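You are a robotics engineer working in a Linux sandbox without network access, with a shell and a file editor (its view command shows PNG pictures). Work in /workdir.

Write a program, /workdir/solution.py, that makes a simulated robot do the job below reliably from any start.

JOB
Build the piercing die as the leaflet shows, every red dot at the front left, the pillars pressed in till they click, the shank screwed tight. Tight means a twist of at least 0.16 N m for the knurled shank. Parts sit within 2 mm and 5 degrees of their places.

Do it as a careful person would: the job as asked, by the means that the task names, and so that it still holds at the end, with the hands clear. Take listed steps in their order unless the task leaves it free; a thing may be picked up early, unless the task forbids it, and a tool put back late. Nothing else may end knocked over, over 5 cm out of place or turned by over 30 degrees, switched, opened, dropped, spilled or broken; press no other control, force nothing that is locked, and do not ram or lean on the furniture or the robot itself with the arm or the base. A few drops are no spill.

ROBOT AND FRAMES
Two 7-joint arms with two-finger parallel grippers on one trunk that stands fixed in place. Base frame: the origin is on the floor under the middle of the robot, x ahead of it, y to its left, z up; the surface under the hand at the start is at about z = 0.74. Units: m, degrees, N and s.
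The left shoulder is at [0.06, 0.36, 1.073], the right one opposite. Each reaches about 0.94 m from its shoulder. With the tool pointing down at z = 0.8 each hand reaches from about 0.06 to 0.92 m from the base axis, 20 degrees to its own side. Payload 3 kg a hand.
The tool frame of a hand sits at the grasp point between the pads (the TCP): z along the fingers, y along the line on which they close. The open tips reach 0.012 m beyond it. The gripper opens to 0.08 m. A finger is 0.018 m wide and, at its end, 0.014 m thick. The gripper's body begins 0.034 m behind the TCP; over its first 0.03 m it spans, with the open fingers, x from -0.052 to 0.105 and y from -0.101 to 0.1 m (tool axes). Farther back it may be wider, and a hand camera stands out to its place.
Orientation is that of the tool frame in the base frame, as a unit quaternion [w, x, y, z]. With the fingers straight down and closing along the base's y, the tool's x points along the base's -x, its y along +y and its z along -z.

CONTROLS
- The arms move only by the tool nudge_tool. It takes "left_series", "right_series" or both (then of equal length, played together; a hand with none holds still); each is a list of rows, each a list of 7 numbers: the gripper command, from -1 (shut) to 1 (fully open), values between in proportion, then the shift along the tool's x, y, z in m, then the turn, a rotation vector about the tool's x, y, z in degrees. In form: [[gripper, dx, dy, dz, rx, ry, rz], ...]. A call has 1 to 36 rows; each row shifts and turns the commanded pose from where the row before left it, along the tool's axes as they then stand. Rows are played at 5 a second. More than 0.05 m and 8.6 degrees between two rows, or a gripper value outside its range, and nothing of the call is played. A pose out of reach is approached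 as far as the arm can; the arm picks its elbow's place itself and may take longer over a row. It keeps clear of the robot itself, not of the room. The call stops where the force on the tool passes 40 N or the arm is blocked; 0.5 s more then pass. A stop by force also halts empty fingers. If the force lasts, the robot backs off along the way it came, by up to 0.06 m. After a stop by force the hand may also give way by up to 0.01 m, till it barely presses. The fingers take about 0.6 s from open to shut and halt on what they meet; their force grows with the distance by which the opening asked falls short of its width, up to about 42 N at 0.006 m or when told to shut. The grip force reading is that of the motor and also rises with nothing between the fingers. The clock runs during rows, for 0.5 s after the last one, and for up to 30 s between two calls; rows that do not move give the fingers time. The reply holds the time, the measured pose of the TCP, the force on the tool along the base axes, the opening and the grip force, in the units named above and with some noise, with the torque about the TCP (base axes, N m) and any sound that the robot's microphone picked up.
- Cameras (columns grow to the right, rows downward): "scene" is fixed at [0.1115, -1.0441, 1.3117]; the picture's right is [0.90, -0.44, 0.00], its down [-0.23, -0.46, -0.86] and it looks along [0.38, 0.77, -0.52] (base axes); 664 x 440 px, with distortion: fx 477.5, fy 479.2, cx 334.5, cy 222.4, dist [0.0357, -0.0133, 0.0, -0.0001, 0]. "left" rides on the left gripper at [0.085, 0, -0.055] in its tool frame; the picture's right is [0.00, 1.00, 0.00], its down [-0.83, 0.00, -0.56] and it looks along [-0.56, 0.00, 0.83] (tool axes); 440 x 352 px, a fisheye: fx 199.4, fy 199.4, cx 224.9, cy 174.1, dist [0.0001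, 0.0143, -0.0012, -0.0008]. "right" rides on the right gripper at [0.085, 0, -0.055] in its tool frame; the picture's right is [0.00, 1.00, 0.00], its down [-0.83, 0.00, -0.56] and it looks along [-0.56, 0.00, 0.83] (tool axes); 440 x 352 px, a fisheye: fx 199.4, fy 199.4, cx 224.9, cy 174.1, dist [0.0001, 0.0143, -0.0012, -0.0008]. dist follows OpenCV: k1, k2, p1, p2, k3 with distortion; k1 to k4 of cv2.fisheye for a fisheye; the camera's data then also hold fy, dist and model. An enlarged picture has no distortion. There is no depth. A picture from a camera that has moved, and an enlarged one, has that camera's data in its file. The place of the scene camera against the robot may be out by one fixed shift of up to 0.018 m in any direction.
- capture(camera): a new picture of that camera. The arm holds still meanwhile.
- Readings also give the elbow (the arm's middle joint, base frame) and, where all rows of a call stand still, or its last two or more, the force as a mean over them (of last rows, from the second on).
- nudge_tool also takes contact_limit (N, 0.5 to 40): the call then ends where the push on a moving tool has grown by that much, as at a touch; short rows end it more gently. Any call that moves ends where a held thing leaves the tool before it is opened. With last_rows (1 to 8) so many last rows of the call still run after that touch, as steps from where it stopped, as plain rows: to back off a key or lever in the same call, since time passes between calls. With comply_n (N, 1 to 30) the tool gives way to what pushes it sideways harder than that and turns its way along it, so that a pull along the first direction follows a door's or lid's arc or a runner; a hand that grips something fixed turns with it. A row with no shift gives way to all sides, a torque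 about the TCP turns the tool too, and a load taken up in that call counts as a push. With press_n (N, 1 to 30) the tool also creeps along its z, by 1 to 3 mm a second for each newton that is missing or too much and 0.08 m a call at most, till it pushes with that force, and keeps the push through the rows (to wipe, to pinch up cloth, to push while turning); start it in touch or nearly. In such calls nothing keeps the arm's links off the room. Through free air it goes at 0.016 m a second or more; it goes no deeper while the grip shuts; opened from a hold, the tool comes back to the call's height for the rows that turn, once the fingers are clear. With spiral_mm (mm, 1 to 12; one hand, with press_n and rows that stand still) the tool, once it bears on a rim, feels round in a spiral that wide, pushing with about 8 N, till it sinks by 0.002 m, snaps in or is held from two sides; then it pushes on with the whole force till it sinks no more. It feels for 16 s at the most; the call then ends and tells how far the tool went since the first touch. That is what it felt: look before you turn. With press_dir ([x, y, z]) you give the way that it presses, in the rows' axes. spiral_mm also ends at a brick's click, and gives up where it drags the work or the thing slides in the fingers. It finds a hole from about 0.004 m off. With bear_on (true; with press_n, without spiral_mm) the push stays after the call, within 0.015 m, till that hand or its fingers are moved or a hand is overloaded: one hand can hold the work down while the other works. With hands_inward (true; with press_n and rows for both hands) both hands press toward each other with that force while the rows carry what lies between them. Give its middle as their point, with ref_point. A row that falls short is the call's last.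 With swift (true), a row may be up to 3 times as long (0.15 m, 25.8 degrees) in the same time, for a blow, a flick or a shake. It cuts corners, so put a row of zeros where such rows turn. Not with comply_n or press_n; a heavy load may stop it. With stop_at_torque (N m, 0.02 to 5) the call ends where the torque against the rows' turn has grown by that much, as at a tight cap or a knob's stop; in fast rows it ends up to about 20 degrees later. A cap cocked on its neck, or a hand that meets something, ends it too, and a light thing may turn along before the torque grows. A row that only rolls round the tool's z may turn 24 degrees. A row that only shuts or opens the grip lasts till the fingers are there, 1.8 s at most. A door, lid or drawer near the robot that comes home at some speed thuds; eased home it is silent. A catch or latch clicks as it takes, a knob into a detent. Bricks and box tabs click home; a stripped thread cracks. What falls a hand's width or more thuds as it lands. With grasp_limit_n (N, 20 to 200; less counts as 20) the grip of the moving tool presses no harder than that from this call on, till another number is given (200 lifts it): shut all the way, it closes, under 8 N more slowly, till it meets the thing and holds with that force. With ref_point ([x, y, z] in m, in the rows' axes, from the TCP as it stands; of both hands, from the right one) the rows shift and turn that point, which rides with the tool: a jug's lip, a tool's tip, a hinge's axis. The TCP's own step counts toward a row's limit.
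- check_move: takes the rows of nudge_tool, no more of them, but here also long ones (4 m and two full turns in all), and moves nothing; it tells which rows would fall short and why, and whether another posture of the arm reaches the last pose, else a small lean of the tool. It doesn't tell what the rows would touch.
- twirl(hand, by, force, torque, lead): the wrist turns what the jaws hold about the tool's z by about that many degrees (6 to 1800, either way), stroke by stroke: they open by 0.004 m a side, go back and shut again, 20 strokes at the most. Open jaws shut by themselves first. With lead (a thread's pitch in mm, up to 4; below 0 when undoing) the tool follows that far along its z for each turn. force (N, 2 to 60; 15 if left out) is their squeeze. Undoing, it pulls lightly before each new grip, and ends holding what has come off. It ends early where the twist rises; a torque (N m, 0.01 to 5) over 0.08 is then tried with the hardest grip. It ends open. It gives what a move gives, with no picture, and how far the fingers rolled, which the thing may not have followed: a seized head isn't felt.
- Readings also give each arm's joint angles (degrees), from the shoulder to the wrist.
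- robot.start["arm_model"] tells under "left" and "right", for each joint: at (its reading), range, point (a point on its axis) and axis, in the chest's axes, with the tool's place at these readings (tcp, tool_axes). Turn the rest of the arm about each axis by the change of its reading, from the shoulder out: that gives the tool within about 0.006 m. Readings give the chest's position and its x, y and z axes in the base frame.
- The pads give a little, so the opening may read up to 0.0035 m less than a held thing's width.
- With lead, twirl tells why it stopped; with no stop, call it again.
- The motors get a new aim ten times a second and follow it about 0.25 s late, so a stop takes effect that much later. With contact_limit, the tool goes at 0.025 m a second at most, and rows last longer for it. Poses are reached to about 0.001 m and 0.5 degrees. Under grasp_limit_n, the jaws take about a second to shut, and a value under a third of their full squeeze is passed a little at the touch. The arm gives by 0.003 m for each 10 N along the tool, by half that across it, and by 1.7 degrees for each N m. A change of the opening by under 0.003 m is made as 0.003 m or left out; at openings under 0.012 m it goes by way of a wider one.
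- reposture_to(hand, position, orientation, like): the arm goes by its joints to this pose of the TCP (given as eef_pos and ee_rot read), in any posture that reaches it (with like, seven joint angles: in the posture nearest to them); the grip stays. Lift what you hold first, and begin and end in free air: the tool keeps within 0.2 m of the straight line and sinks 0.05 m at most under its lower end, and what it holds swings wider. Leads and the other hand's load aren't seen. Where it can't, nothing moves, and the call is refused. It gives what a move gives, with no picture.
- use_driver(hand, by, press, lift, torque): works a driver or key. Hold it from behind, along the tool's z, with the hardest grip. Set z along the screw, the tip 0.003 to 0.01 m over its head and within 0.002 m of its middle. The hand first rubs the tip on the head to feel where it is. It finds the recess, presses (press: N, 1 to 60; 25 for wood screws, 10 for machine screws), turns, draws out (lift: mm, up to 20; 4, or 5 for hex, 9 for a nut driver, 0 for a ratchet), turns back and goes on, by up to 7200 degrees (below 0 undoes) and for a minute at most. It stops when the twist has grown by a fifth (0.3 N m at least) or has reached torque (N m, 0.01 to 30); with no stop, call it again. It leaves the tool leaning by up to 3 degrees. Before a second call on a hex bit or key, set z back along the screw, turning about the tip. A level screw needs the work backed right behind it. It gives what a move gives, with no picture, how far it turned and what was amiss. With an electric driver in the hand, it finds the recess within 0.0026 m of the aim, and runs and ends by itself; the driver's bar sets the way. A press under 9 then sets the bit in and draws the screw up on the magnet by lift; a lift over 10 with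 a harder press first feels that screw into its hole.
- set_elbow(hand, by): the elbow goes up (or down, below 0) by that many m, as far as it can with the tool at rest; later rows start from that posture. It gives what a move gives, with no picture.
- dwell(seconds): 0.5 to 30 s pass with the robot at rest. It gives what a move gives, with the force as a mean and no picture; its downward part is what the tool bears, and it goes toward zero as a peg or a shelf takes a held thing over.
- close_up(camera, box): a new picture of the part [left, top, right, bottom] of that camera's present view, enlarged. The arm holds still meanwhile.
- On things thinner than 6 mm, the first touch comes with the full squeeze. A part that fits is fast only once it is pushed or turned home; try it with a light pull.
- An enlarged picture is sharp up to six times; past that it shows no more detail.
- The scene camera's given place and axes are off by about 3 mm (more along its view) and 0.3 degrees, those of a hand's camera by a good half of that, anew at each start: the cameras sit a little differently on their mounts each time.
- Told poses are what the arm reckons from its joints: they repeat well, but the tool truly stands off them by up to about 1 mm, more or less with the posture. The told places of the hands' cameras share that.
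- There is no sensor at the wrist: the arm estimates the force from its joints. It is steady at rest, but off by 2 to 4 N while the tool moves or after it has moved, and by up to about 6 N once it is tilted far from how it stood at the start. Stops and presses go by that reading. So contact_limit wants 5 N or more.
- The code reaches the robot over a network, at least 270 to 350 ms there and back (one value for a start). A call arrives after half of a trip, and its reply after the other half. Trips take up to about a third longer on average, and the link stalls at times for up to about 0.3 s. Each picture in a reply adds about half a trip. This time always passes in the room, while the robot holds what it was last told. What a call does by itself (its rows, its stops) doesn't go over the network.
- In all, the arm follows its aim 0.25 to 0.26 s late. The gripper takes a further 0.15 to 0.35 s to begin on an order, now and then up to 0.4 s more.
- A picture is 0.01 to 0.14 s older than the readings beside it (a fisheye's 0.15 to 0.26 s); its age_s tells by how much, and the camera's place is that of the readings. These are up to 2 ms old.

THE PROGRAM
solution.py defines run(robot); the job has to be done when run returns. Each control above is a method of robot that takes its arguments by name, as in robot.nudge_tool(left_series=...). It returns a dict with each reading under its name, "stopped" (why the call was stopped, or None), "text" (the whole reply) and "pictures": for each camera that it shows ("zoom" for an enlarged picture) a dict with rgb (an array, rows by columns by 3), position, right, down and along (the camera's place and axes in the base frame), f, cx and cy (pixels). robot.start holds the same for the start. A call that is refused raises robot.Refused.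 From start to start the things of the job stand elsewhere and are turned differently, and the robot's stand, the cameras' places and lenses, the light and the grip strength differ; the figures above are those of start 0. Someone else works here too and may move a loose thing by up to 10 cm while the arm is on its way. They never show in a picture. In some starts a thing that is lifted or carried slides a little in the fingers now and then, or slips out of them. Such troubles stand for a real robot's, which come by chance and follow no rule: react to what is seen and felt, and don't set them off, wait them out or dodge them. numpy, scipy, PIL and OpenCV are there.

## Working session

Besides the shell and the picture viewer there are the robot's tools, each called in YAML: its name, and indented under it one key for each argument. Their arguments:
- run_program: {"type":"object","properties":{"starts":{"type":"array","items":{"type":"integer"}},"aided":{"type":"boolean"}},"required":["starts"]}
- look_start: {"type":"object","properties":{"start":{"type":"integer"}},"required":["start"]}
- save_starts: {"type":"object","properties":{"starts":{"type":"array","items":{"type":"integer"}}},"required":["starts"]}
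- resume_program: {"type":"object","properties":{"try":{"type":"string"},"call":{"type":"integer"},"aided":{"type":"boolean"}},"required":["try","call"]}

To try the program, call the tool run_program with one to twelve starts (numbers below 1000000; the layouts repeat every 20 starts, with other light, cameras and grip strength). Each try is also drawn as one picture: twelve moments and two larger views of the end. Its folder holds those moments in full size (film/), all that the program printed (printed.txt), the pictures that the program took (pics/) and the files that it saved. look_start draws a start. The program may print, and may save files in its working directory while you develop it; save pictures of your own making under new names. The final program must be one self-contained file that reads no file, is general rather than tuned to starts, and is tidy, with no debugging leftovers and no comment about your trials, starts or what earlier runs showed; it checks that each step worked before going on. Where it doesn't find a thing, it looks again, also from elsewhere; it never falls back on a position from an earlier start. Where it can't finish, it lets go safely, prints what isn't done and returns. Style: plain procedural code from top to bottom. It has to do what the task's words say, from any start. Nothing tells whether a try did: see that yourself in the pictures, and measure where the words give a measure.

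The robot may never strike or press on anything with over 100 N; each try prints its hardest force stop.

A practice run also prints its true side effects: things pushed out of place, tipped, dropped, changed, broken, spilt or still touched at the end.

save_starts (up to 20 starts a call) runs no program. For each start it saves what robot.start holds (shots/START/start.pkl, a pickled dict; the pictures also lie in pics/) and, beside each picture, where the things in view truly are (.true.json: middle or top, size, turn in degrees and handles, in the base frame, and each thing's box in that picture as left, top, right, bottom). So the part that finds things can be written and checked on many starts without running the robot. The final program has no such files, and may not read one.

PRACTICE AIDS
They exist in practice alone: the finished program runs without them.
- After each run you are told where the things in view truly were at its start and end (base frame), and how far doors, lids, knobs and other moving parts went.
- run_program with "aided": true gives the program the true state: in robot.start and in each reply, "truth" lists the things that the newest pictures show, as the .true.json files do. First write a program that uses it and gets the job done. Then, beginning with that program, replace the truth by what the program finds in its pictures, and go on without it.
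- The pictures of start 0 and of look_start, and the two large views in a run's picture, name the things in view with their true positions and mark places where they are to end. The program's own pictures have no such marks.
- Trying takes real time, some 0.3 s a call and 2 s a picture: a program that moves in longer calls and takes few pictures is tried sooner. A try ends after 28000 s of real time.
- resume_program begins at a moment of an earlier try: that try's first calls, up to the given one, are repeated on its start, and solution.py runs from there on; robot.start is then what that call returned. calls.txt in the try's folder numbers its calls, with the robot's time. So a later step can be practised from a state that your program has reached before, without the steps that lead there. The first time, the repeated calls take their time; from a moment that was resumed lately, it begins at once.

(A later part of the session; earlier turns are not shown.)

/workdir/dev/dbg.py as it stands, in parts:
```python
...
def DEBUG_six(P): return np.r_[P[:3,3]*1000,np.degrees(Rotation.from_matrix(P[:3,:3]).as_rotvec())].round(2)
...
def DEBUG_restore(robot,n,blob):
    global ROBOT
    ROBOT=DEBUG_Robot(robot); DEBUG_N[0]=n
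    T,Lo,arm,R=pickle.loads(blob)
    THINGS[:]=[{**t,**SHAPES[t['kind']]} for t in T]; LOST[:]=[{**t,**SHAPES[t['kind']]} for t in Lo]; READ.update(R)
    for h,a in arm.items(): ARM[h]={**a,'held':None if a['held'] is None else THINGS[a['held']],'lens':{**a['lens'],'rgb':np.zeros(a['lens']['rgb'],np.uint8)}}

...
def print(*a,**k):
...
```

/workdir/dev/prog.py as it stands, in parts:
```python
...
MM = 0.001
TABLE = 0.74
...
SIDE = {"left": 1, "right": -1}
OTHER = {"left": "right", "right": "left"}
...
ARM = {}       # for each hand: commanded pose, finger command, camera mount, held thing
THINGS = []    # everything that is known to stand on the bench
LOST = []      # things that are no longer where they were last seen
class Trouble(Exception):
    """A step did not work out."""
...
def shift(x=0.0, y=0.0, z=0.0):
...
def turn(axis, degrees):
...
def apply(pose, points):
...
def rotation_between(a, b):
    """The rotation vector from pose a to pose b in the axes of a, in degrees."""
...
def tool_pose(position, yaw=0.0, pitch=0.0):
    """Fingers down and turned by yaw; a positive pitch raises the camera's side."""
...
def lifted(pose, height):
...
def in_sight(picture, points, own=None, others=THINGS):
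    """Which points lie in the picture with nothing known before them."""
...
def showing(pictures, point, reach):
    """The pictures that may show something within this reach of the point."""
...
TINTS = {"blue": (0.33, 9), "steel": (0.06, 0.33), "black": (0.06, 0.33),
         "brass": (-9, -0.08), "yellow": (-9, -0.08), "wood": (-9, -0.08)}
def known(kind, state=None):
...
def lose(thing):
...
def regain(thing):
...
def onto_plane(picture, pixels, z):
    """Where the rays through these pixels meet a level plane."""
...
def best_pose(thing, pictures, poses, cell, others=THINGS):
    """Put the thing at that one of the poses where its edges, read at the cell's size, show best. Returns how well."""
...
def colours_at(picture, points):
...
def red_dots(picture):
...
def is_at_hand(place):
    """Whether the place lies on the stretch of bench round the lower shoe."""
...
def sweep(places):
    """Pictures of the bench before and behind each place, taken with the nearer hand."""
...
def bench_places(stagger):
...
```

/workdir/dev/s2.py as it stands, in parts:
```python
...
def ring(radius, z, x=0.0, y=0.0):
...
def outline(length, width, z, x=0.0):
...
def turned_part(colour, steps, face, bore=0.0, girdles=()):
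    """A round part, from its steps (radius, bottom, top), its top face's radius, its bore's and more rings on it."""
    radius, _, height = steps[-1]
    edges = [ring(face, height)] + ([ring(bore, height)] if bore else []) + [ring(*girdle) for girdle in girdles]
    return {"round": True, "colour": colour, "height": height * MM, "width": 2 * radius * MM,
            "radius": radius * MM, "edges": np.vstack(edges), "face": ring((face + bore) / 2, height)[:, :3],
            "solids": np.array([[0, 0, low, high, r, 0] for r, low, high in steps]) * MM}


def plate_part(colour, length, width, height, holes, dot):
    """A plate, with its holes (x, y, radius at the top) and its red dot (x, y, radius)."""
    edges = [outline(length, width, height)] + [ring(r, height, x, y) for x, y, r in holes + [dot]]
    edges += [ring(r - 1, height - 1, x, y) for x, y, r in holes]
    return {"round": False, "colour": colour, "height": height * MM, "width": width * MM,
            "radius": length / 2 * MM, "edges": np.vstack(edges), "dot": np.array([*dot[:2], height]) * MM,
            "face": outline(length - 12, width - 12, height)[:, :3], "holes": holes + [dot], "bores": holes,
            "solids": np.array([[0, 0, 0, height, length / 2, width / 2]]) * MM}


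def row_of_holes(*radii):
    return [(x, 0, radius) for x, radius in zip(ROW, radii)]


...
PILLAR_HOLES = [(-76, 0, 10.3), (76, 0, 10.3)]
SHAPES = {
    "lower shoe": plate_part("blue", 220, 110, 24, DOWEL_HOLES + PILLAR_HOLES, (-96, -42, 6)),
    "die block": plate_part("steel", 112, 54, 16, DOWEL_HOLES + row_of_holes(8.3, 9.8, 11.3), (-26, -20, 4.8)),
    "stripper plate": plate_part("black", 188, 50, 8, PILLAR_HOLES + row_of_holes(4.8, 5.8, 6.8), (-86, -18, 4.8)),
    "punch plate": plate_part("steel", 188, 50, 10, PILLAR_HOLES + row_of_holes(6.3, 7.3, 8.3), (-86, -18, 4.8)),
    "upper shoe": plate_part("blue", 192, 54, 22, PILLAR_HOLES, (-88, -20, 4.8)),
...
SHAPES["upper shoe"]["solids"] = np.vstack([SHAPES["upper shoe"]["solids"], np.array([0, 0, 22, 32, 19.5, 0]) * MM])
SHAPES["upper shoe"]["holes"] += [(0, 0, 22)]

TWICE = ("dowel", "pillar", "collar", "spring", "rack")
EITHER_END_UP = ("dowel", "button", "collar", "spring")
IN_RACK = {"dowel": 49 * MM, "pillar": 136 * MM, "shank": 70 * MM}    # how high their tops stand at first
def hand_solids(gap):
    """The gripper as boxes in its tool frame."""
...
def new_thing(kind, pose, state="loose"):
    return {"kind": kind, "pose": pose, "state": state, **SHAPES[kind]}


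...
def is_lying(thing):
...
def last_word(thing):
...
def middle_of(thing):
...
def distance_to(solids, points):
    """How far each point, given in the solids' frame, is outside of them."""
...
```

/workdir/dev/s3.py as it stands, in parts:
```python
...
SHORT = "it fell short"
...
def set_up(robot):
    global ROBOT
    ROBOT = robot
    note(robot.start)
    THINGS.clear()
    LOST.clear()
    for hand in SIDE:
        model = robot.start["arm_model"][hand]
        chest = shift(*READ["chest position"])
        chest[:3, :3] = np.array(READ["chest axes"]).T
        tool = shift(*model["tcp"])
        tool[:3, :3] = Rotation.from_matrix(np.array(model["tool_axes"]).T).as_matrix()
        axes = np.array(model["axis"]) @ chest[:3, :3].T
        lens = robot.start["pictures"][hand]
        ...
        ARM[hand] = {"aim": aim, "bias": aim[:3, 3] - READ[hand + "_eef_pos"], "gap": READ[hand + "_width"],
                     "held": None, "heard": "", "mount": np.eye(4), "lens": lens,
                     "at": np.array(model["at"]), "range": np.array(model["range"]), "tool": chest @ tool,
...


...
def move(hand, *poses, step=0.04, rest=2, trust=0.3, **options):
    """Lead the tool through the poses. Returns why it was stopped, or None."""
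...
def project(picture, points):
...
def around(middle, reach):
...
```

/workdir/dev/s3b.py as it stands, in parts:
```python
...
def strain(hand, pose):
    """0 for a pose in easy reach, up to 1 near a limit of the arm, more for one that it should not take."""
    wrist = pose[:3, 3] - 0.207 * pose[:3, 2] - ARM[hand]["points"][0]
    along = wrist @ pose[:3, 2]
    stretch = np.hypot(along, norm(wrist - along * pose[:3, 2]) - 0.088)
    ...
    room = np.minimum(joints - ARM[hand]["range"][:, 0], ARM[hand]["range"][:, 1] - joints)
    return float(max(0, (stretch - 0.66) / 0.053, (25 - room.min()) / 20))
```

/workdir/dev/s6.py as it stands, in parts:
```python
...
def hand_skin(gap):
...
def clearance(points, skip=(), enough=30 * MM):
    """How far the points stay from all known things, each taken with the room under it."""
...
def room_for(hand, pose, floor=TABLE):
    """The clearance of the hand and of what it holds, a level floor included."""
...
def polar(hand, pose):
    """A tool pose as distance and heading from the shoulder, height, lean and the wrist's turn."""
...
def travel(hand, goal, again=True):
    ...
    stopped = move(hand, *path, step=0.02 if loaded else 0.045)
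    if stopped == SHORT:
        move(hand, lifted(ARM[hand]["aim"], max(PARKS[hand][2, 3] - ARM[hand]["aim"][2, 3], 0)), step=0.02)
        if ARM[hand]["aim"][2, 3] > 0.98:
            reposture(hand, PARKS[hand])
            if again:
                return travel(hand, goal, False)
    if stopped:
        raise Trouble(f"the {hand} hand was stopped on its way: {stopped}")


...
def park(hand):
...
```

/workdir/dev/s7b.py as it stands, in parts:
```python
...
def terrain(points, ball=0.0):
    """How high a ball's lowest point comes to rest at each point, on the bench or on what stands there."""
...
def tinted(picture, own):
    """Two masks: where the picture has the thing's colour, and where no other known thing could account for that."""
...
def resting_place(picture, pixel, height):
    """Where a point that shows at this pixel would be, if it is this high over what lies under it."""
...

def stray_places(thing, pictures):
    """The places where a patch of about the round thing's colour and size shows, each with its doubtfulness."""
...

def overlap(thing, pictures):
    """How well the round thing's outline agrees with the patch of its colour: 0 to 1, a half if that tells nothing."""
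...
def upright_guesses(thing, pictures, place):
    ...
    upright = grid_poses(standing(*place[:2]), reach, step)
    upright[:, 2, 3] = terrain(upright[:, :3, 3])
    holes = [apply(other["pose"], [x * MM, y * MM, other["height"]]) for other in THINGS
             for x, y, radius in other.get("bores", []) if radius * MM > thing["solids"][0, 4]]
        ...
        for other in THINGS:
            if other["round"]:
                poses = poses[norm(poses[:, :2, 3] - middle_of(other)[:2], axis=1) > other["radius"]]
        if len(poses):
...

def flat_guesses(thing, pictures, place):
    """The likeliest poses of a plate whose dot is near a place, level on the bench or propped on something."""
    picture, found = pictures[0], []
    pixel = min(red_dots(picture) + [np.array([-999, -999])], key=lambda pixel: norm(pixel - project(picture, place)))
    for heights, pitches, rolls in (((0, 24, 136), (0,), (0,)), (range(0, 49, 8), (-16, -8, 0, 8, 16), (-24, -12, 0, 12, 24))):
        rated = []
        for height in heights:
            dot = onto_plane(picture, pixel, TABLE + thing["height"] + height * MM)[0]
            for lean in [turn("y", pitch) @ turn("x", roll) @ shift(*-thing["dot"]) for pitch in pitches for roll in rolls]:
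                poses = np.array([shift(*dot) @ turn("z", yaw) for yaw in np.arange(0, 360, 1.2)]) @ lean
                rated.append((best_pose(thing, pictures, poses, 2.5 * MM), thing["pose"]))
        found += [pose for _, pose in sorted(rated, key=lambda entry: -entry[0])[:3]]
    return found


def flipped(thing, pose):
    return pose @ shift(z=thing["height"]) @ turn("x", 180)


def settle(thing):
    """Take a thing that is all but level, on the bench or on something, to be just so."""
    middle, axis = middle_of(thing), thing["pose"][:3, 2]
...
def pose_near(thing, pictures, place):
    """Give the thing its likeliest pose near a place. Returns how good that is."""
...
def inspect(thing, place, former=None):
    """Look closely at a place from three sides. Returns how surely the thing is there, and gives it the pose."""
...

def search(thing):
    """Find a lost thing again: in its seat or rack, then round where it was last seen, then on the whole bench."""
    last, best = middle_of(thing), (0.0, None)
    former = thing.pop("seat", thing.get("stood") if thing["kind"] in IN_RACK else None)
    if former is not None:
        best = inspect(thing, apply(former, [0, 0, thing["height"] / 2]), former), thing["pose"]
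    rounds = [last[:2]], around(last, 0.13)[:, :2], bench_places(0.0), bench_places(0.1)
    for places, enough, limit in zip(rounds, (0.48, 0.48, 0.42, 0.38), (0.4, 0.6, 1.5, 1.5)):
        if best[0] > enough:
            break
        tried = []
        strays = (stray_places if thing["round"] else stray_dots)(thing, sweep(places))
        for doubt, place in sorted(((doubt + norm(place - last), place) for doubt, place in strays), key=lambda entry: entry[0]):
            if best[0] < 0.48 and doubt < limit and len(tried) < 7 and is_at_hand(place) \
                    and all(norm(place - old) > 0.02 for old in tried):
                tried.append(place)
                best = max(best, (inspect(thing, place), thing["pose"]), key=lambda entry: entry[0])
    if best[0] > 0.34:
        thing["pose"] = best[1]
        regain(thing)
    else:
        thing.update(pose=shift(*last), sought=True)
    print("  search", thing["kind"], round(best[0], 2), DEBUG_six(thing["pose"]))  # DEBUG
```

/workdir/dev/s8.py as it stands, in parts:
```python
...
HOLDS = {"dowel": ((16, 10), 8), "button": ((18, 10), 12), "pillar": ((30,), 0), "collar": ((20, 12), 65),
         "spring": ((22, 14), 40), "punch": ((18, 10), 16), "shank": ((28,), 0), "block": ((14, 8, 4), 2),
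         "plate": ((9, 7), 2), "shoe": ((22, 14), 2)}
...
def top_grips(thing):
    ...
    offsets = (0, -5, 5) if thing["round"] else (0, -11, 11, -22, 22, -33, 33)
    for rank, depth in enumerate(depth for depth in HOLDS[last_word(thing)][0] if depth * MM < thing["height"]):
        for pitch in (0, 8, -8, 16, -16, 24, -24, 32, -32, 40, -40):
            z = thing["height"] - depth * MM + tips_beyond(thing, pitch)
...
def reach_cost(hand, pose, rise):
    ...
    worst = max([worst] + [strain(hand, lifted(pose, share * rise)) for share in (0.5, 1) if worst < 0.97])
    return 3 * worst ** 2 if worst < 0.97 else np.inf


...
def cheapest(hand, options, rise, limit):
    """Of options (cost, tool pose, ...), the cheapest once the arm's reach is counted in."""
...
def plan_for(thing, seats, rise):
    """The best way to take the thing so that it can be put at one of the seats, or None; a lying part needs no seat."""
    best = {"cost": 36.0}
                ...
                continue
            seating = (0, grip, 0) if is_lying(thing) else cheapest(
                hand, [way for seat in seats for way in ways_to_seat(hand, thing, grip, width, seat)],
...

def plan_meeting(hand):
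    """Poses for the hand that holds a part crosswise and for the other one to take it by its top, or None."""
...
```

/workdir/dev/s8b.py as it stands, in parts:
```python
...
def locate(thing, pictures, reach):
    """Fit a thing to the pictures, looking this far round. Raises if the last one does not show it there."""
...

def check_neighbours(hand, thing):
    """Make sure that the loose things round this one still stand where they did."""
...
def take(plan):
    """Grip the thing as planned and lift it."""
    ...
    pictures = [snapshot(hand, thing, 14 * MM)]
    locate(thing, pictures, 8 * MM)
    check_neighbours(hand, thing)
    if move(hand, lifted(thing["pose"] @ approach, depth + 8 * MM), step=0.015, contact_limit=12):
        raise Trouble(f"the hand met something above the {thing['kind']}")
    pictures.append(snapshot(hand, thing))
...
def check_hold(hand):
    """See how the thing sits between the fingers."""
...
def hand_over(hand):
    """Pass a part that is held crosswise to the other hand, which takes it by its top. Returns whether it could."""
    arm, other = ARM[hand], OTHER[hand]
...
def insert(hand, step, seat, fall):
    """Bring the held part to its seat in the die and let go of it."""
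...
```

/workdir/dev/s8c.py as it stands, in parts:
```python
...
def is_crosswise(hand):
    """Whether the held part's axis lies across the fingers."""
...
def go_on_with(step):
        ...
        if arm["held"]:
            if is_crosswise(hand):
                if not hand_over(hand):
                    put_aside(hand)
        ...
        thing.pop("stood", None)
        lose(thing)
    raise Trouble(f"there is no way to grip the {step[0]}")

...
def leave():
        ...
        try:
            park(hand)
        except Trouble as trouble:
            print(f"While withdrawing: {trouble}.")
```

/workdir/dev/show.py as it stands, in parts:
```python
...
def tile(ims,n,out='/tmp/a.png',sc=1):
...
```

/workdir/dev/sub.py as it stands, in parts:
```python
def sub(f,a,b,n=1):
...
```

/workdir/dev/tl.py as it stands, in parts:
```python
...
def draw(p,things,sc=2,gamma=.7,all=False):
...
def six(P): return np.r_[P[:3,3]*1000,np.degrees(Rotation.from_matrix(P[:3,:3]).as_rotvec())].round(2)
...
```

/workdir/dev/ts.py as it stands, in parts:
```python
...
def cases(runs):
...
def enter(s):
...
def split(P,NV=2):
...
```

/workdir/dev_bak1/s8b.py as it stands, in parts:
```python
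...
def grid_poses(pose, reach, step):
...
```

```bash
cd /workdir/dev; python3 - <<'E'
from sub import sub
# --- shapes
sub('s2.py','''"radius": radius * MM, "edges": np.vstack(edges), "face": ring((face + bore) / 2, height)[:, :3],
''','''"radius": radius * MM, "bore": bore * MM, "edges": np.vstack(edges),
            "face": ring((face + bore) / 2, height)[:, :3],
''')
s=open('s2.py').read(); a=s.index('def plate_part('); b=s.index('def row_of_holes(')
open('s2.py','w').write(s[:a]+'''def plate_face(length, width, height, holes, dots=()):
    edges = [outline(length, width, height)] + [ring(r, height, x, y) for x, y, r in [*holes, *dots]]
    edges += [ring(r - 1, height - 1, x, y) for x, y, r in holes]
    return {"height": height * MM, "edges": np.vstack(edges), "holes": [*holes, *dots], "bores": holes,
            "solids": np.array([[0, 0, 0, height, length / 2, width / 2]]) * MM}


def plate_part(colour, length, width, height, holes, dot):
    """A plate, with its holes (x, y, radius at the top), its red dot (x, y, radius) and its looks from below."""
    return {"round": False, "colour": colour, "width": width * MM, "radius": length / 2 * MM,
            "dot": np.array([*dot[:2], height]) * MM, "face": outline(length - 12, width - 12, height)[:, :3],
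            "under": plate_face(length, width, height, [(x, -y, r) for x, y, r in holes]),
            **plate_face(length, width, height, holes, [dot])}


'''+s[b:])
sub('s2.py','''SHAPES["upper shoe"]["holes"] += [(0, 0, 22)]
''','''SHAPES["upper shoe"]["holes"] += [(0, 0, 22)]
SHAPES["upper shoe"]["under"] = plate_face(192, 54, 32, PILLAR_HOLES + row_of_holes(9.3, 10.3, 11.3))
SHAPES["upper shoe"]["under"]["solids"] = np.array([[0, 0, 10, 32, 96, 27], [0, 0, 0, 10, 19.5, 0]]) * MM
''')
sub('s2.py','''    return {"kind": kind, "pose": pose, "state": state, **SHAPES[kind]}
''','''    return {"kind": kind, "pose": pose, "state": state, "overturned": False, **SHAPES[kind]}


def face_up(thing):
    return {**thing, **SHAPES[thing["kind"]], "overturned": False}


def face_down(plate):
    return {**plate, **plate["under"], "overturned": True}
''')
# --- reach
sub('s3b.py','''    """0 for a pose in easy reach, up to 1 near a limit of the arm, more for one that it should not take."""
    wrist = pose[:3, 3] - 0.207 * pose[:3, 2] - ARM[hand]["points"][0]
''','''    """0 for a pose in easy reach, up to 1 near a limit or the other arm, more for one that the arm should not take."""
    wrist = pose[:3, 3] - 0.207 * pose[:3, 2]
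    crowding = (0.32 - norm((wrist - ARM[OTHER[hand]]["points"][0])[:2])) / 0.05
    wrist = wrist - ARM[hand]["points"][0]
''')
sub('s3b.py','return float(max(0, (stretch','return float(max(0, crowding, (stretch')
sub('s3.py','"held": None, "heard": "",','"held": None, "heard": "", "failed": [],')
sub('s6.py','''    if stopped == SHORT:
        move(hand, lifted(''','''    if stopped == SHORT:
        reached = np.argmin([norm((pose - ARM[hand]["aim"])[:3, 3]) for pose in path])
        move(hand, *([start] + path)[reached:reached // 2:-1] or [start], step=0.02)
        move(hand, lifted(''')
sub('s6.py','''    if stopped:
        raise Trouble(f"the {hand} hand was stopped''','''    if stopped:
        ARM[hand]["failed"].append(goal)
        raise Trouble(f"the {hand} hand was stopped''')
sub('s8.py','''    return 3 * worst ** 2 if worst < 0.97 else np.inf
''','''    failures = sum(norm((pose - old)[:2, 3]) < 0.02 and norm(rotation_between(pose, old)) < 35 for old in ARM[hand]["failed"])
    return 3 * worst ** 2 + 3 * failures if worst < 0.97 else np.inf
''')
sub('s8b.py','''        raise Trouble(f"the hand met something above''','''        arm["failed"].append(plan["take"])
        raise Trouble(f"the hand met something above''')
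sub('s8b.py','''        lose(thing)
        raise Trouble(f"the fingers met''','''        arm["failed"].append(goal)
        lose(thing)
        raise Trouble(f"the fingers met''')
# --- search
s=open('s7b.py').read(); a=s.index('def stray_places('); b=s.index('def overlap(')
open('s7b.py','w').write(s[:a]+'''def marks_of(thing, picture):
    """The pixels where the thing may show, each with its doubtfulness: stray red dots, or patches of its colour and size."""
    if not (thing["round"] or thing["overturned"]):
        dots = [project(picture, apply(other["pose"], other["dot"])) for other in THINGS if "dot" in other]
        return [(0, pixel) for pixel in red_dots(picture) if all(norm(pixel - dot) > 6 for dot in dots)]
    marks, mask, length = [], tinted(picture, thing)[0], max(thing["height"], 2 * thing["radius"])
    _, _, stats, middles = cv2.connectedComponentsWithStats(np.uint8(mask))
    for (left, top, width, height, area), pixel in zip(stats[1:], middles[1:]):
        scale = picture["f"] / apply(inv(picture["pose"]), onto_plane(picture, pixel, TABLE))[0, 2]
        share = area / (scale ** 2 * thing["width"] * length)
        inside = min(left, top) > 0 and left + width < mask.shape[1] and top + height < mask.shape[0]
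        if inside and 0.1 < share < 3 and max(width, height) < 1.5 * scale * (length + thing["width"]):
            marks.append((0.15 * abs(np.log(share / 0.9)) + 0.12 * thing["overturned"], pixel))
    return marks


def stray_places(thing, pictures):
    """The places where the thing may be, each with its doubtfulness."""
    places = []
    for picture in pictures:
        for doubt, pixel in marks_of(thing, picture):
            place = resting_place(picture, pixel, thing["radius" if thing["round"] else "height"])
            if in_sight(picture, place[None], others=known("leaflet"))[0]:
                places.append((doubt, place))
    for plate in THINGS:
        if thing["round"] and "dot" in plate and TINTS[plate["colour"]] == TINTS[thing["colour"]]:
            places += [(0.4, apply(plate["pose"], [x * (plate["radius"] - 0.03), 0, plate["height"] + thing["radius"]]))
                       for x in np.linspace(-1, 1, int(plate["radius"] / 0.02))]
    return places


'''+s[b:])
sub('s7b.py','''    upright[:, 2, 3] = terrain(upright[:, :3, 3])
''','''    foot = ring(0.85 * thing["solids"][0, 4] / MM, 0)[::4, :3]
    upright[:, 2, 3] = np.max([terrain(upright[:, :3, 3] + point) for point in foot], axis=0)
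''')
sub('s7b.py','''            if other["round"]:
                poses = poses''','''            if other["round"] and other["radius"] > thing["bore"]:
                poses = poses''')
s=open('s7b.py').read(); a=s.index('def flat_guesses('); b=s.index('def flipped(')
open('s7b.py','w').write(s[:a]+'''def flat_guesses(thing, pictures, place):
    """The likeliest poses of a plate whose mark is near a place, level on the bench or propped on something."""
    anchor = np.array([0, 0, thing["solids"][0, 2:4].mean()]) if thing["overturned"] else thing["dot"]
    marks = [(norm(pixel - project(picture, place)), picture, pixel)
             for picture in pictures for _, pixel in marks_of(thing, picture)]
    _, picture, pixel = min(marks, key=lambda entry: entry[0], default=(0, pictures[0], project(pictures[0], place)))
    found = []
    for heights, pitches, rolls in (((0, 24, 136), (0,), (0,)), (range(0, 49, 8), range(-16, 17, 8), range(-24, 25, 12))):
        rated = []
        for height, pitch, roll in product(heights, pitches, rolls):
            point = onto_plane(picture, pixel, TABLE + anchor[2] + height * MM)[0]
            poses = np.array([shift(*point) @ turn("z", yaw) for yaw in np.arange(0, 360, 1.2)])
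            poses = poses @ turn("y", pitch) @ turn("x", roll) @ shift(*-anchor)
            rated.append((best_pose(thing, pictures, poses, 2.5 * MM), thing["pose"]))
        for _, pose in sorted(rated, key=lambda entry: -entry[0])[:3]:
            best_pose(thing, pictures, grid_poses(pose, 12 * MM if thing["overturned"] else 0, 1.5 * MM), 1.5 * MM)
            found.append(thing["pose"])
    return found


'''+s[b:])
s=open('s7b.py').read(); a=s.index('def search(')
open('s7b.py','w').write(s[:a]+'''def search(thing):
    """Find a lost thing again: in its seat or rack, then round where it was last seen, then on the whole bench."""
    former = thing.pop("seat", thing.get("stood") if thing["kind"] in IN_RACK else None)
    forms = [face_up(thing)] + ([] if thing["round"] else [face_down(thing)])
    last, best = middle_of(thing), (0.0, None)
    if former is not None:
        best = inspect(forms[0], apply(former, [0, 0, thing["height"] / 2]), former), dict(forms[0])
    rounds = [last[:2]], around(last, 0.13)[:, :2], bench_places(0.0), bench_places(0.1)
    for places, enough, limit in zip(rounds, (0.48, 0.48, 0.42, 0.38), (0.4, 0.6, 1.5, 1.5)):
        if best[0] > enough:
            break
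        pictures, tried = sweep(places), []
        strays = [(doubt + norm(place - last), place, form) for form in forms for doubt, place in stray_places(form, pictures)]
        for doubt, place, form in sorted(strays, key=lambda entry: entry[0]):
            if best[0] < 0.48 and doubt < limit and len(tried) < 7 and is_at_hand(place) \\
                    and all(norm(place - old) > 0.02 for old in tried):
                tried.append(place)
                best = max(best, (inspect(form, place), dict(form)), key=lambda entry: entry[0])
    if best[0] > 0.34:
        thing.update(best[1])
        regain(thing)
    else:
        thing["sought"] = True
    print("  search", thing["kind"], round(best[0], 2), DEBUG_six(thing["pose"]), "over" * thing["overturned"])  # DEBUG
''')
# --- grips
sub('s8.py','''    for rank, depth in enumerate(depth for depth in HOLDS[last_word(thing)][0] if depth * MM < thing["height"]):
        for pitch in (0, 8, -8, 16, -16, 24, -24, 32, -32, 40, -40):''','''    for rank, depth in enumerate(depth for depth in HOLDS[last_word(thing)][0] if depth * MM < thing["height"]):
        for pitch in (40,) if thing["overturned"] else (0, 8, -8, 16, -16, 24, -24, 32, -32, 40, -40):''')
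sub('s8.py','''    """The best way to take the thing so that it can be put at one of the seats, or None; a lying part needs no seat."""''','''    """The best way to take the thing so that it can be put at one of the seats, or None. A fallen part needs no seat."""''')
sub('s8.py','seating = (0, grip, 0) if is_lying(thing) else cheapest(','seating = (0, grip, 0) if is_lying(thing) or thing["overturned"] else cheapest(')
s=open('s8.py').read(); a=s.index('def plan_meeting(')
open('s8.py','w').write(s[:a]+'''def second_grips(hand):
    """The grips on the held part's top that this hand's fingers leave free, each with its cost, in this tool's frame."""
    arm = ARM[hand]
    thing, skin = arm["held"], hand_skin(arm["held"]["width"] + 14 * MM)
    if thing["overturned"]:
        groups = [[(cost / 9, flipped(thing, arm["grip"]) @ grip) for cost, grip, _ in top_grips(face_up(thing))
                   if grip[2, 0] > 0.5]]
    else:
        groups = [[(0, arm["grip"] @ tool_pose([0, 0, thing["height"] + (12 - depth) * MM], yaw)) for yaw in range(0, 360, 20)]
                  for depth in (26, 20, 16, 13, 11, 9, 7) if depth <= HOLDS[last_word(thing)][0][0]]
    grips = []
    for group in groups:
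        if len(grips) < 6:
            grips = [(cost, pose) for cost, pose in group if distance_to(hand_solids(arm["width"]), apply(pose, skin)).min() > 2.5 * MM]
    return grips


def plan_meeting(hand):
    """Poses for the hand that holds a fallen part and for the other one to take it by its top, or None."""
    other, grips, skin = OTHER[hand], second_grips(hand), hand_skin(ARM[hand]["held"]["width"] + 14 * MM)
    x = known("lower shoe")[0]["pose"][0, 3]
    for z in np.arange(0.82, 1.05, 0.02):
        options = []
        for back, y, yaw, pitch in product((0.1, 0.14), (0, -0.07, 0.07), (90, 70), (-45, -55)):
            pose = tool_pose([x - back, y, z], -SIDE[hand] * yaw, pitch)
            if room_for(hand, pose) > 15 * MM and strain(hand, pose) < 0.5:
                for cost, grip in grips:
                    ends = [pose @ grip, pose @ grip @ shift(z=-0.06)]
                    points = np.vstack([apply(end, skin) for end in ends])
                    if min(clearance(points), points[:, 2].min() - TABLE) > 15 * MM:
                        options.append((cost + 0.002 * abs(polar(other, ends[0])[5] + 45 * SIDE[other]), ends[0], pose))
        best = cheapest(other, options, 0.04, 0.9 + 2 * ARM[hand]["held"]["overturned"])
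        if best:
            return best[2], best[1]
    return None
''')
sub('s8b.py','''"""Pass a part that is held crosswise to the other hand,''','''"""Pass a fallen part to the other hand,''')
sub('s8b.py','''    park(hand)
    check_hold(other)
''','''    park(hand)
    if thing["overturned"]:
        ARM[other].update(grip=flipped(thing, grip), misses=2)
        thing.update(face_up(thing))
    check_hold(other)
''')
sub('s8b.py','''    locate(thing, pictures, 8 * MM)
    check_neighbours(hand, thing)
''','''    locate(thing, pictures, 8 * MM)
    check_dot(thing, pictures[0])
    check_neighbours(hand, thing)
''')
sub('s8b.py','''def check_neighbours(''','''def check_dot(thing, picture):
    """Make sure that a plate's red dot is not at its other end."""
    if "dot" in thing and not thing["overturned"]:
        dots = apply(thing["pose"], [thing["dot"], thing["dot"] * [-1, -1, 1]])
        seen, (red, green, _) = in_sight(picture, dots, thing), colours_at(picture, dots).T
        print("  dot", seen, (red - green).round(2))  # DEBUG
        if seen[1] and red[1] - green[1] > 0.1 and not (seen[0] and red[0] - green[0] > 0.05):
            thing["pose"] = thing["pose"] @ turn("z", 180)
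            raise Trouble(f"the {thing['kind']} lies the other way round")


def check_neighbours(''')
sub('s8c.py','''            if is_crosswise(hand):
                if not''','''            if is_crosswise(hand) or arm["held"]["overturned"]:
                if not''')
sub('dbg.py','''THINGS[:]=[{**t,**SHAPES[t['kind']]} for t in T]; LOST[:]=[{**t,**SHAPES[t['kind']]} for t in Lo]''','''mk=lambda t:(face_down if t.get('overturned') else face_up)({**t,**SHAPES[t['kind']]}); THINGS[:]=map(mk,T); LOST[:]=map(mk,Lo)''')
sub('dbg.py',"ARM[h]={**a,","ARM[h]={'failed':[],**a,")
E
./build.sh; cat tp.py | head -30; cat > /tmp/c.py <<'E'
import sys; sys.path.insert(0,'/workdir/dev')
from ts import *
import time
ims=[]
for run,t0 in (('028_start401',1980),('028_start403',1340),('028_start407',1164)):
    run,s,P=[c for c in cases([run]) if pickle.loads(c[1][-1])[3]['time']>t0][0]
    t=enter(s); sw,ins=split(P,3); last=middle_of(t)
    for form in [face_up(t)]+([] if t['round'] else [face_down(t)]):
        st=sorted(((d+norm(p-last),p) for d,p in stray_places(form,sw[:2])),key=lambda e:e[0])
        print(run,form['overturned'],[(round(d,2),(p*1000).round()) for d,p in st])
    pics=list(ins[0]) if t['round'] else showing(sw[:10],st[0][1],-.08)[:3]
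    t0=time.time(); print(len(pics),pose_near(form,pics,st[0][1]),six(form['pose']),time.time()-t0)
    ims.append(draw(pics[0],[form],2)[150:650,150:750])
tile(ims,3)
E
python3 /tmp/c.py | grep -v guess
```

```text
from tl import *
import time
def world(i):
    set_up(R0(i)); T=true_things(i); d=sorted([t['pose'][:3,3] for t in T if t['kind']=='dowel'],key=lambda c:c[1])[1]; x,y=d[0]-.04,d[1]-.253
    LE=[(195,9,15),(195,24,-3),(201,12,-7),(225,21,2),(213,72,-15),(198,105,6),(126,111,8),(171,24,1),(186,66,-3),(180,-111,4),(195,-87,0),(189,120,4),(192,-123,3),(210,57,14),(207,-57,-2),(171,60,9),(177,9,-3),(186,48,4),(204,-9,-1),(195,111,-2)][i]
    T+=[new_thing('lower shoe',standing(x,y,-90),'fixed'),new_thing('leaflet',standing(x+LE[0]*MM,y+LE[1]*MM,LE[2])@turn('y',30),'fixed')]
    T+=[new_thing('rack',standing(x+.04,y+s*.285,90*s),'fixed') for s in(1,-1)]
    T+=[new_thing(k,standing(x+.04,y+dy,0,TABLE+IN_RACK[k]-SHAPES[k]['height'])) for k,dy in(('pillar',.307),('pillar',.363),('shank',-.359))]
    THINGS[:]=T
if __name__=='__main__':
  for i in eval(sys.argv[1]):
    world(i); t0=time.time()
    for step in STEPS:
        for k in range(4):
            p=plan_step(step,known(step[0],'loose'))
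            if p: break
            q=plan_room(step)
            print(i,step[0],'aside',q and (q['thing']['kind'],DEBUG_plan(q)[:-10]),flush=True)
            if not q: break
            q['thing']['pose']=q['seat']@inv(q['grip'])
        t=p['thing'] if p else known(step[0],'loose')[0]
        if not p or p['cost']>float(sys.argv[2]): print(i,step[0],t['pose'][:2,3].round(2),DEBUG_plan(p)[:-10] if p else None,flush=True)
        t['pose']=seat_of(step); t['state']='fitted'
    print(i,'time',round(time.time()-t0),flush=True)
028_start401 False []
028_start401 True [(np.float64(0.35), array([ 453., -229.,  772.]))]
3 0.588724056402191 [ 454.82 -228.45  740.      0.      0.    -87.65] 2.5903384685516357
028_start403 False []
028_start403 True [(np.float64(0.32), array([ 736., -289.,  748.])), (np.float64(0.33), array([ 736., -289.,  748.]))]
3 0.6013970884036314 [ 737.86 -291.36  740.      0.      0.    -83.36] 2.749912977218628
028_start407 False [(np.float64(0.2), array([ 679., -189.,  805.])), (np.float64(0.22), array([ 680., -188.,  805.]))]
3 0.6708188337520327 [ 677.01 -191.73  780.44   -0.49   -0.39   -1.95] 2.7774462699890137
```

View /tmp/a.png

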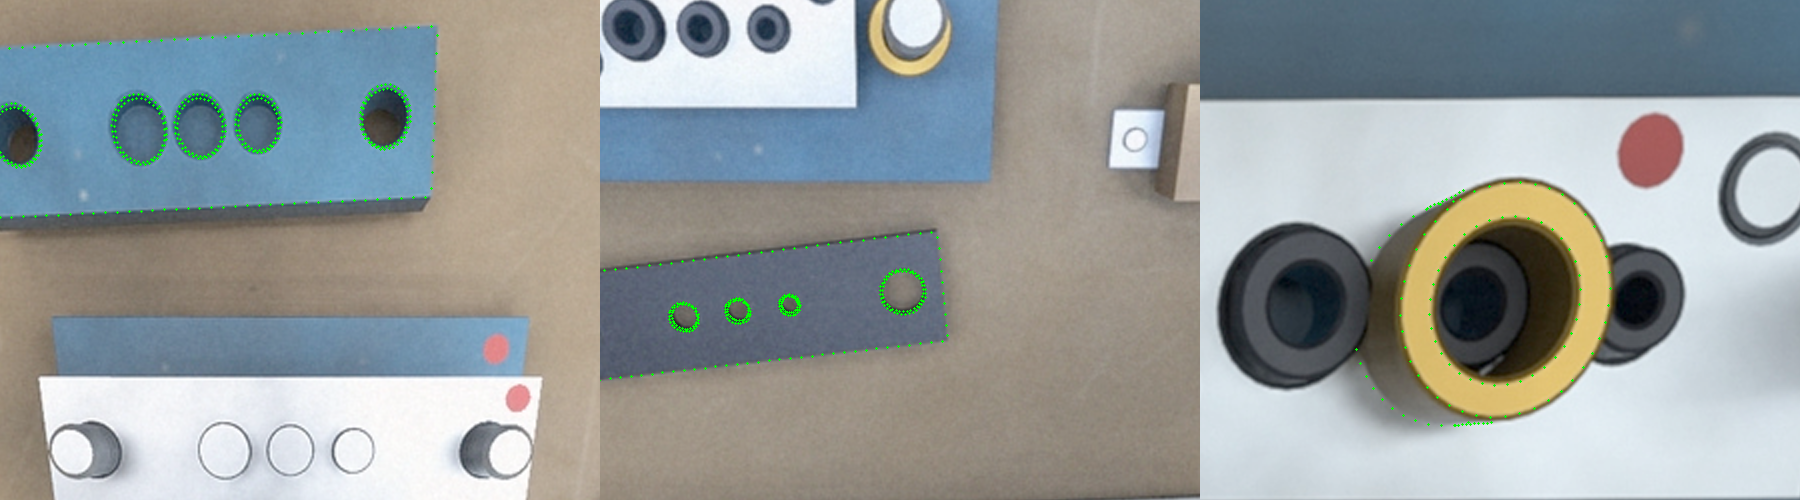

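```bash
cd /workdir/dev; ls -la; wc -l s*.py m_*.py; cat build.sh final.sh; cat tp.py
```

```text
total 460
drwxr-xr-x  2 agent agent   4096 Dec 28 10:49 .
drwxr-xr-x 10 agent agent   4096 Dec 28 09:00 ..
-rwxr-xr-x  1 agent agent    259 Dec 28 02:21 build.sh
-rw-r--r--  1 agent agent    492 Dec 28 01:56 data.py
-rw-r--r--  1 agent agent   4237 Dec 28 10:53 dbg.py
-rw-r--r--  1 agent agent   1438 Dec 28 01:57 e1.py
-rw-r--r--  1 agent agent   1592 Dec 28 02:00 e2.py
-rw-r--r--  1 agent agent   1822 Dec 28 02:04 e3.py
-rw-r--r--  1 agent agent   1048 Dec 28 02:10 e4.py
-rwxr-xr-x  1 agent agent    532 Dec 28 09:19 final.sh
-rw-r--r--  1 agent agent   2972 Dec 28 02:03 fit0.py
-rw-r--r--  1 agent agent    351 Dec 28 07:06 fm.py
-rw-r--r--  1 agent agent    204 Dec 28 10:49 idx.py
-rw-r--r--  1 agent agent    424 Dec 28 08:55 ins.py
-rwxr-xr-x  1 agent agent    332 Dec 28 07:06 lg.sh
-rw-r--r--  1 agent agent   3805 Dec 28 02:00 lib0.py
-rw-r--r--  1 agent agent    892 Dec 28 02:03 m1.py
-rw-r--r--  1 agent agent   2160 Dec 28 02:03 m2.py
-rw-r--r--  1 agent agent   2075 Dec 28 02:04 m3.py
-rw-r--r--  1 agent agent   2156 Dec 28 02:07 m4.py
-rw-r--r--  1 agent agent    700 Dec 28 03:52 m5.py
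-rw-r--r--  1 agent agent    237 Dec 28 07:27 m_1.py
-rw-r--r--  1 agent agent    240 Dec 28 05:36 m_a.py
-rw-r--r--  1 agent agent   1675 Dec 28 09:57 m_d.py
-rw-r--r--  1 agent agent    483 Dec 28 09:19 m_f.py
-rw-r--r--  1 agent agent    230 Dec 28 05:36 m_r.py
-rw-r--r--  1 agent agent    203 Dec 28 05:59 m_t.py
-rw-r--r--  1 agent agent    351 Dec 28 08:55 mix.py
-rw-r--r--  1 agent agent    594 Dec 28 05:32 mkres.py
-rw-r--r--  1 agent agent   1094 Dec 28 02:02 ortho.py
-rw-r--r--  1 agent agent    959 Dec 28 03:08 prof.py
-rw-r--r--  1 agent agent 115438 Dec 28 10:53 prog.py
-rw-r--r--  1 agent agent   2494 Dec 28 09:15 s1.py
-rw-r--r--  1 agent agent   9043 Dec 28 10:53 s2.py
-rw-r--r--  1 agent agent   7388 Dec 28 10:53 s3.py
-rw-r--r--  1 agent agent   2675 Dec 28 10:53 s3b.py
-rw-r--r--  1 agent agent   8440 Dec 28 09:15 s4.py
-rw-r--r--  1 agent agent  14986 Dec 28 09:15 s5.py
-rw-r--r--  1 agent agent   5999 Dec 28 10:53 s6.py
-rw-r--r--  1 agent agent   4696 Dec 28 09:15 s7.py
-rw-r--r--  1 agent agent  14833 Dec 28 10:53 s7b.py
-rw-r--r--  1 agent agent  12189 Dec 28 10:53 s8.py
-rw-r--r--  1 agent agent  20381 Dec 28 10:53 s8b.py
-rw-r--r--  1 agent agent   8077 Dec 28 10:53 s8c.py
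-rw-r--r--  1 agent agent   1022 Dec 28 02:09 show.py
-rw-r--r--  1 agent agent    134 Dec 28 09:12 sub.py
-rw-r--r--  1 agent agent   1227 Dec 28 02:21 t1.py
-rw-r--r--  1 agent agent    668 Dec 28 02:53 t10.py
-rw-r--r--  1 agent agent    513 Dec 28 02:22 t2.py
-rw-r--r--  1 agent agent    700 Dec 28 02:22 t3.py
-rw-r--r--  1 agent agent    959 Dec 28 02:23 t4.py
-rw-r--r--  1 agent agent    241 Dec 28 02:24 t5.py
-rw-r--r--  1 agent agent   1228 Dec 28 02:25 t6.py
-rw-r--r--  1 agent agent    806 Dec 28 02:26 t7.py
-rw-r--r--  1 agent agent   1223 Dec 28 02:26 t8.py
-rw-r--r--  1 agent agent   1144 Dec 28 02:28 t9.py
-rw-r--r--  1 agent agent   2057 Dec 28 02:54 tl.py
-rw-r--r--  1 agent agent   2022 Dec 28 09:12 tlk.py
-rw-r--r--  1 agent agent   1536 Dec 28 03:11 tp.py
-rw-r--r--  1 agent agent    984 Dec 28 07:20 ts.py
-rw-r--r--  1 agent agent   1472 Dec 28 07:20 ts2.py
-rw-r--r--  1 agent agent   1157 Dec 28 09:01 ts3.py
-rw-r--r--  1 agent agent    501 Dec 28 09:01 ts4.py
-rw-r--r--  1 agent agent    588 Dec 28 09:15 tsv.py
-rw-r--r--  1 agent agent    888 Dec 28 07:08 tv.py
-rw-r--r--  1 agent agent    212 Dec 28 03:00 v.py
    85 s1.py
   185 s2.py
   175 s3.py
    61 s3b.py
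   170 s4.py
   279 s5.py
   126 s6.py
   108 s7.py
   261 s7b.py
   219 s8.py
   429 s8b.py
   187 s8c.py
    17 show.py
     2 sub.py
     9 m_1.py
    10 m_a.py
    37 m_d.py
    18 m_f.py
     9 m_r.py
     8 m_t.py
  2395 total
#!/bin/bash
# usage: build.sh [main-file]  -> dev/prog.py (importable) and /workdir/solution.py when a main is given
cd /workdir/dev
cat $(ls s[0-9]*.py | grep -v '^s9' | sort) dbg.py > prog.py
if [ -n "$1" ]; then cat prog.py "$@" > /workdir/solution.py; fi
#!/bin/bash
# stripped final build -> /workdir/solution.py
cd /workdir/dev
python3 - <<'P'
import glob,re
s="\n\n".join(open(f).read().strip("\n")+"\n" for f in sorted(f for f in glob.glob('s[0-9]*.py'))+['m_f.py'])
s="\n".join(l for l in s.split("\n") if not l.endswith("# DEBUG"))
s=re.sub(r"\n{4,}","\n\n\n",s)
assert "DEBUG" not in s
open('/workdir/solution.py','w').write(s)
P
python3 -m pyflakes /workdir/solution.py 2>/dev/null; python3 -c "import ast;ast.parse(open('/workdir/solution.py').read())"; wc /workdir/solution.py
from tl import *
import time
def world(i):
    set_up(R0(i)); T=true_things(i); d=sorted([t['pose'][:3,3] for t in T if t['kind']=='dowel'],key=lambda c:c[1])[1]; x,y=d[0]-.04,d[1]-.253
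    LE=[(195,9,15),(195,24,-3),(201,12,-7),(225,21,2),(213,72,-15),(198,105,6),(126,111,8),(171,24,1),(186,66,-3),(180,-111,4),(195,-87,0),(189,120,4),(192,-123,3),(210,57,14),(207,-57,-2),(171,60,9),(177,9,-3),(186,48,4),(204,-9,-1),(195,111,-2)][i]
    T+=[new_thing('lower shoe',standing(x,y,-90),'fixed'),new_thing('leaflet',standing(x+LE[0]*MM,y+LE[1]*MM,LE[2])@turn('y',30),'fixed')]
    T+=[new_thing('rack',standing(x+.04,y+s*.285,90*s),'fixed') for s in(1,-1)]
    T+=[new_thing(k,standing(x+.04,y+dy,0,TABLE+IN_RACK[k]-SHAPES[k]['height'])) for k,dy in(('pillar',.307),('pillar',.363),('shank',-.359))]
    THINGS[:]=T
if __name__=='__main__':
  for i in eval(sys.argv[1]):
    world(i); t0=time.time()
    for step in STEPS:
        for k in range(4):
            p=plan_step(step,known(step[0],'loose'))
            if p: break
            q=plan_room(step)
            print(i,step[0],'aside',q and (q['thing']['kind'],DEBUG_plan(q)[:-10]),flush=True)
            if not q: break
            q['thing']['pose']=q['seat']@inv(q['grip'])
        t=p['thing'] if p else known(step[0],'loose')[0]
        if not p or p['cost']>float(sys.argv[2]): print(i,step[0],t['pose'][:2,3].round(2),DEBUG_plan(p)[:-10] if p else None,flush=True)
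        t['pose']=seat_of(step); t['state']='fitted'
    print(i,'time',round(time.time()-t0),flush=True)
```

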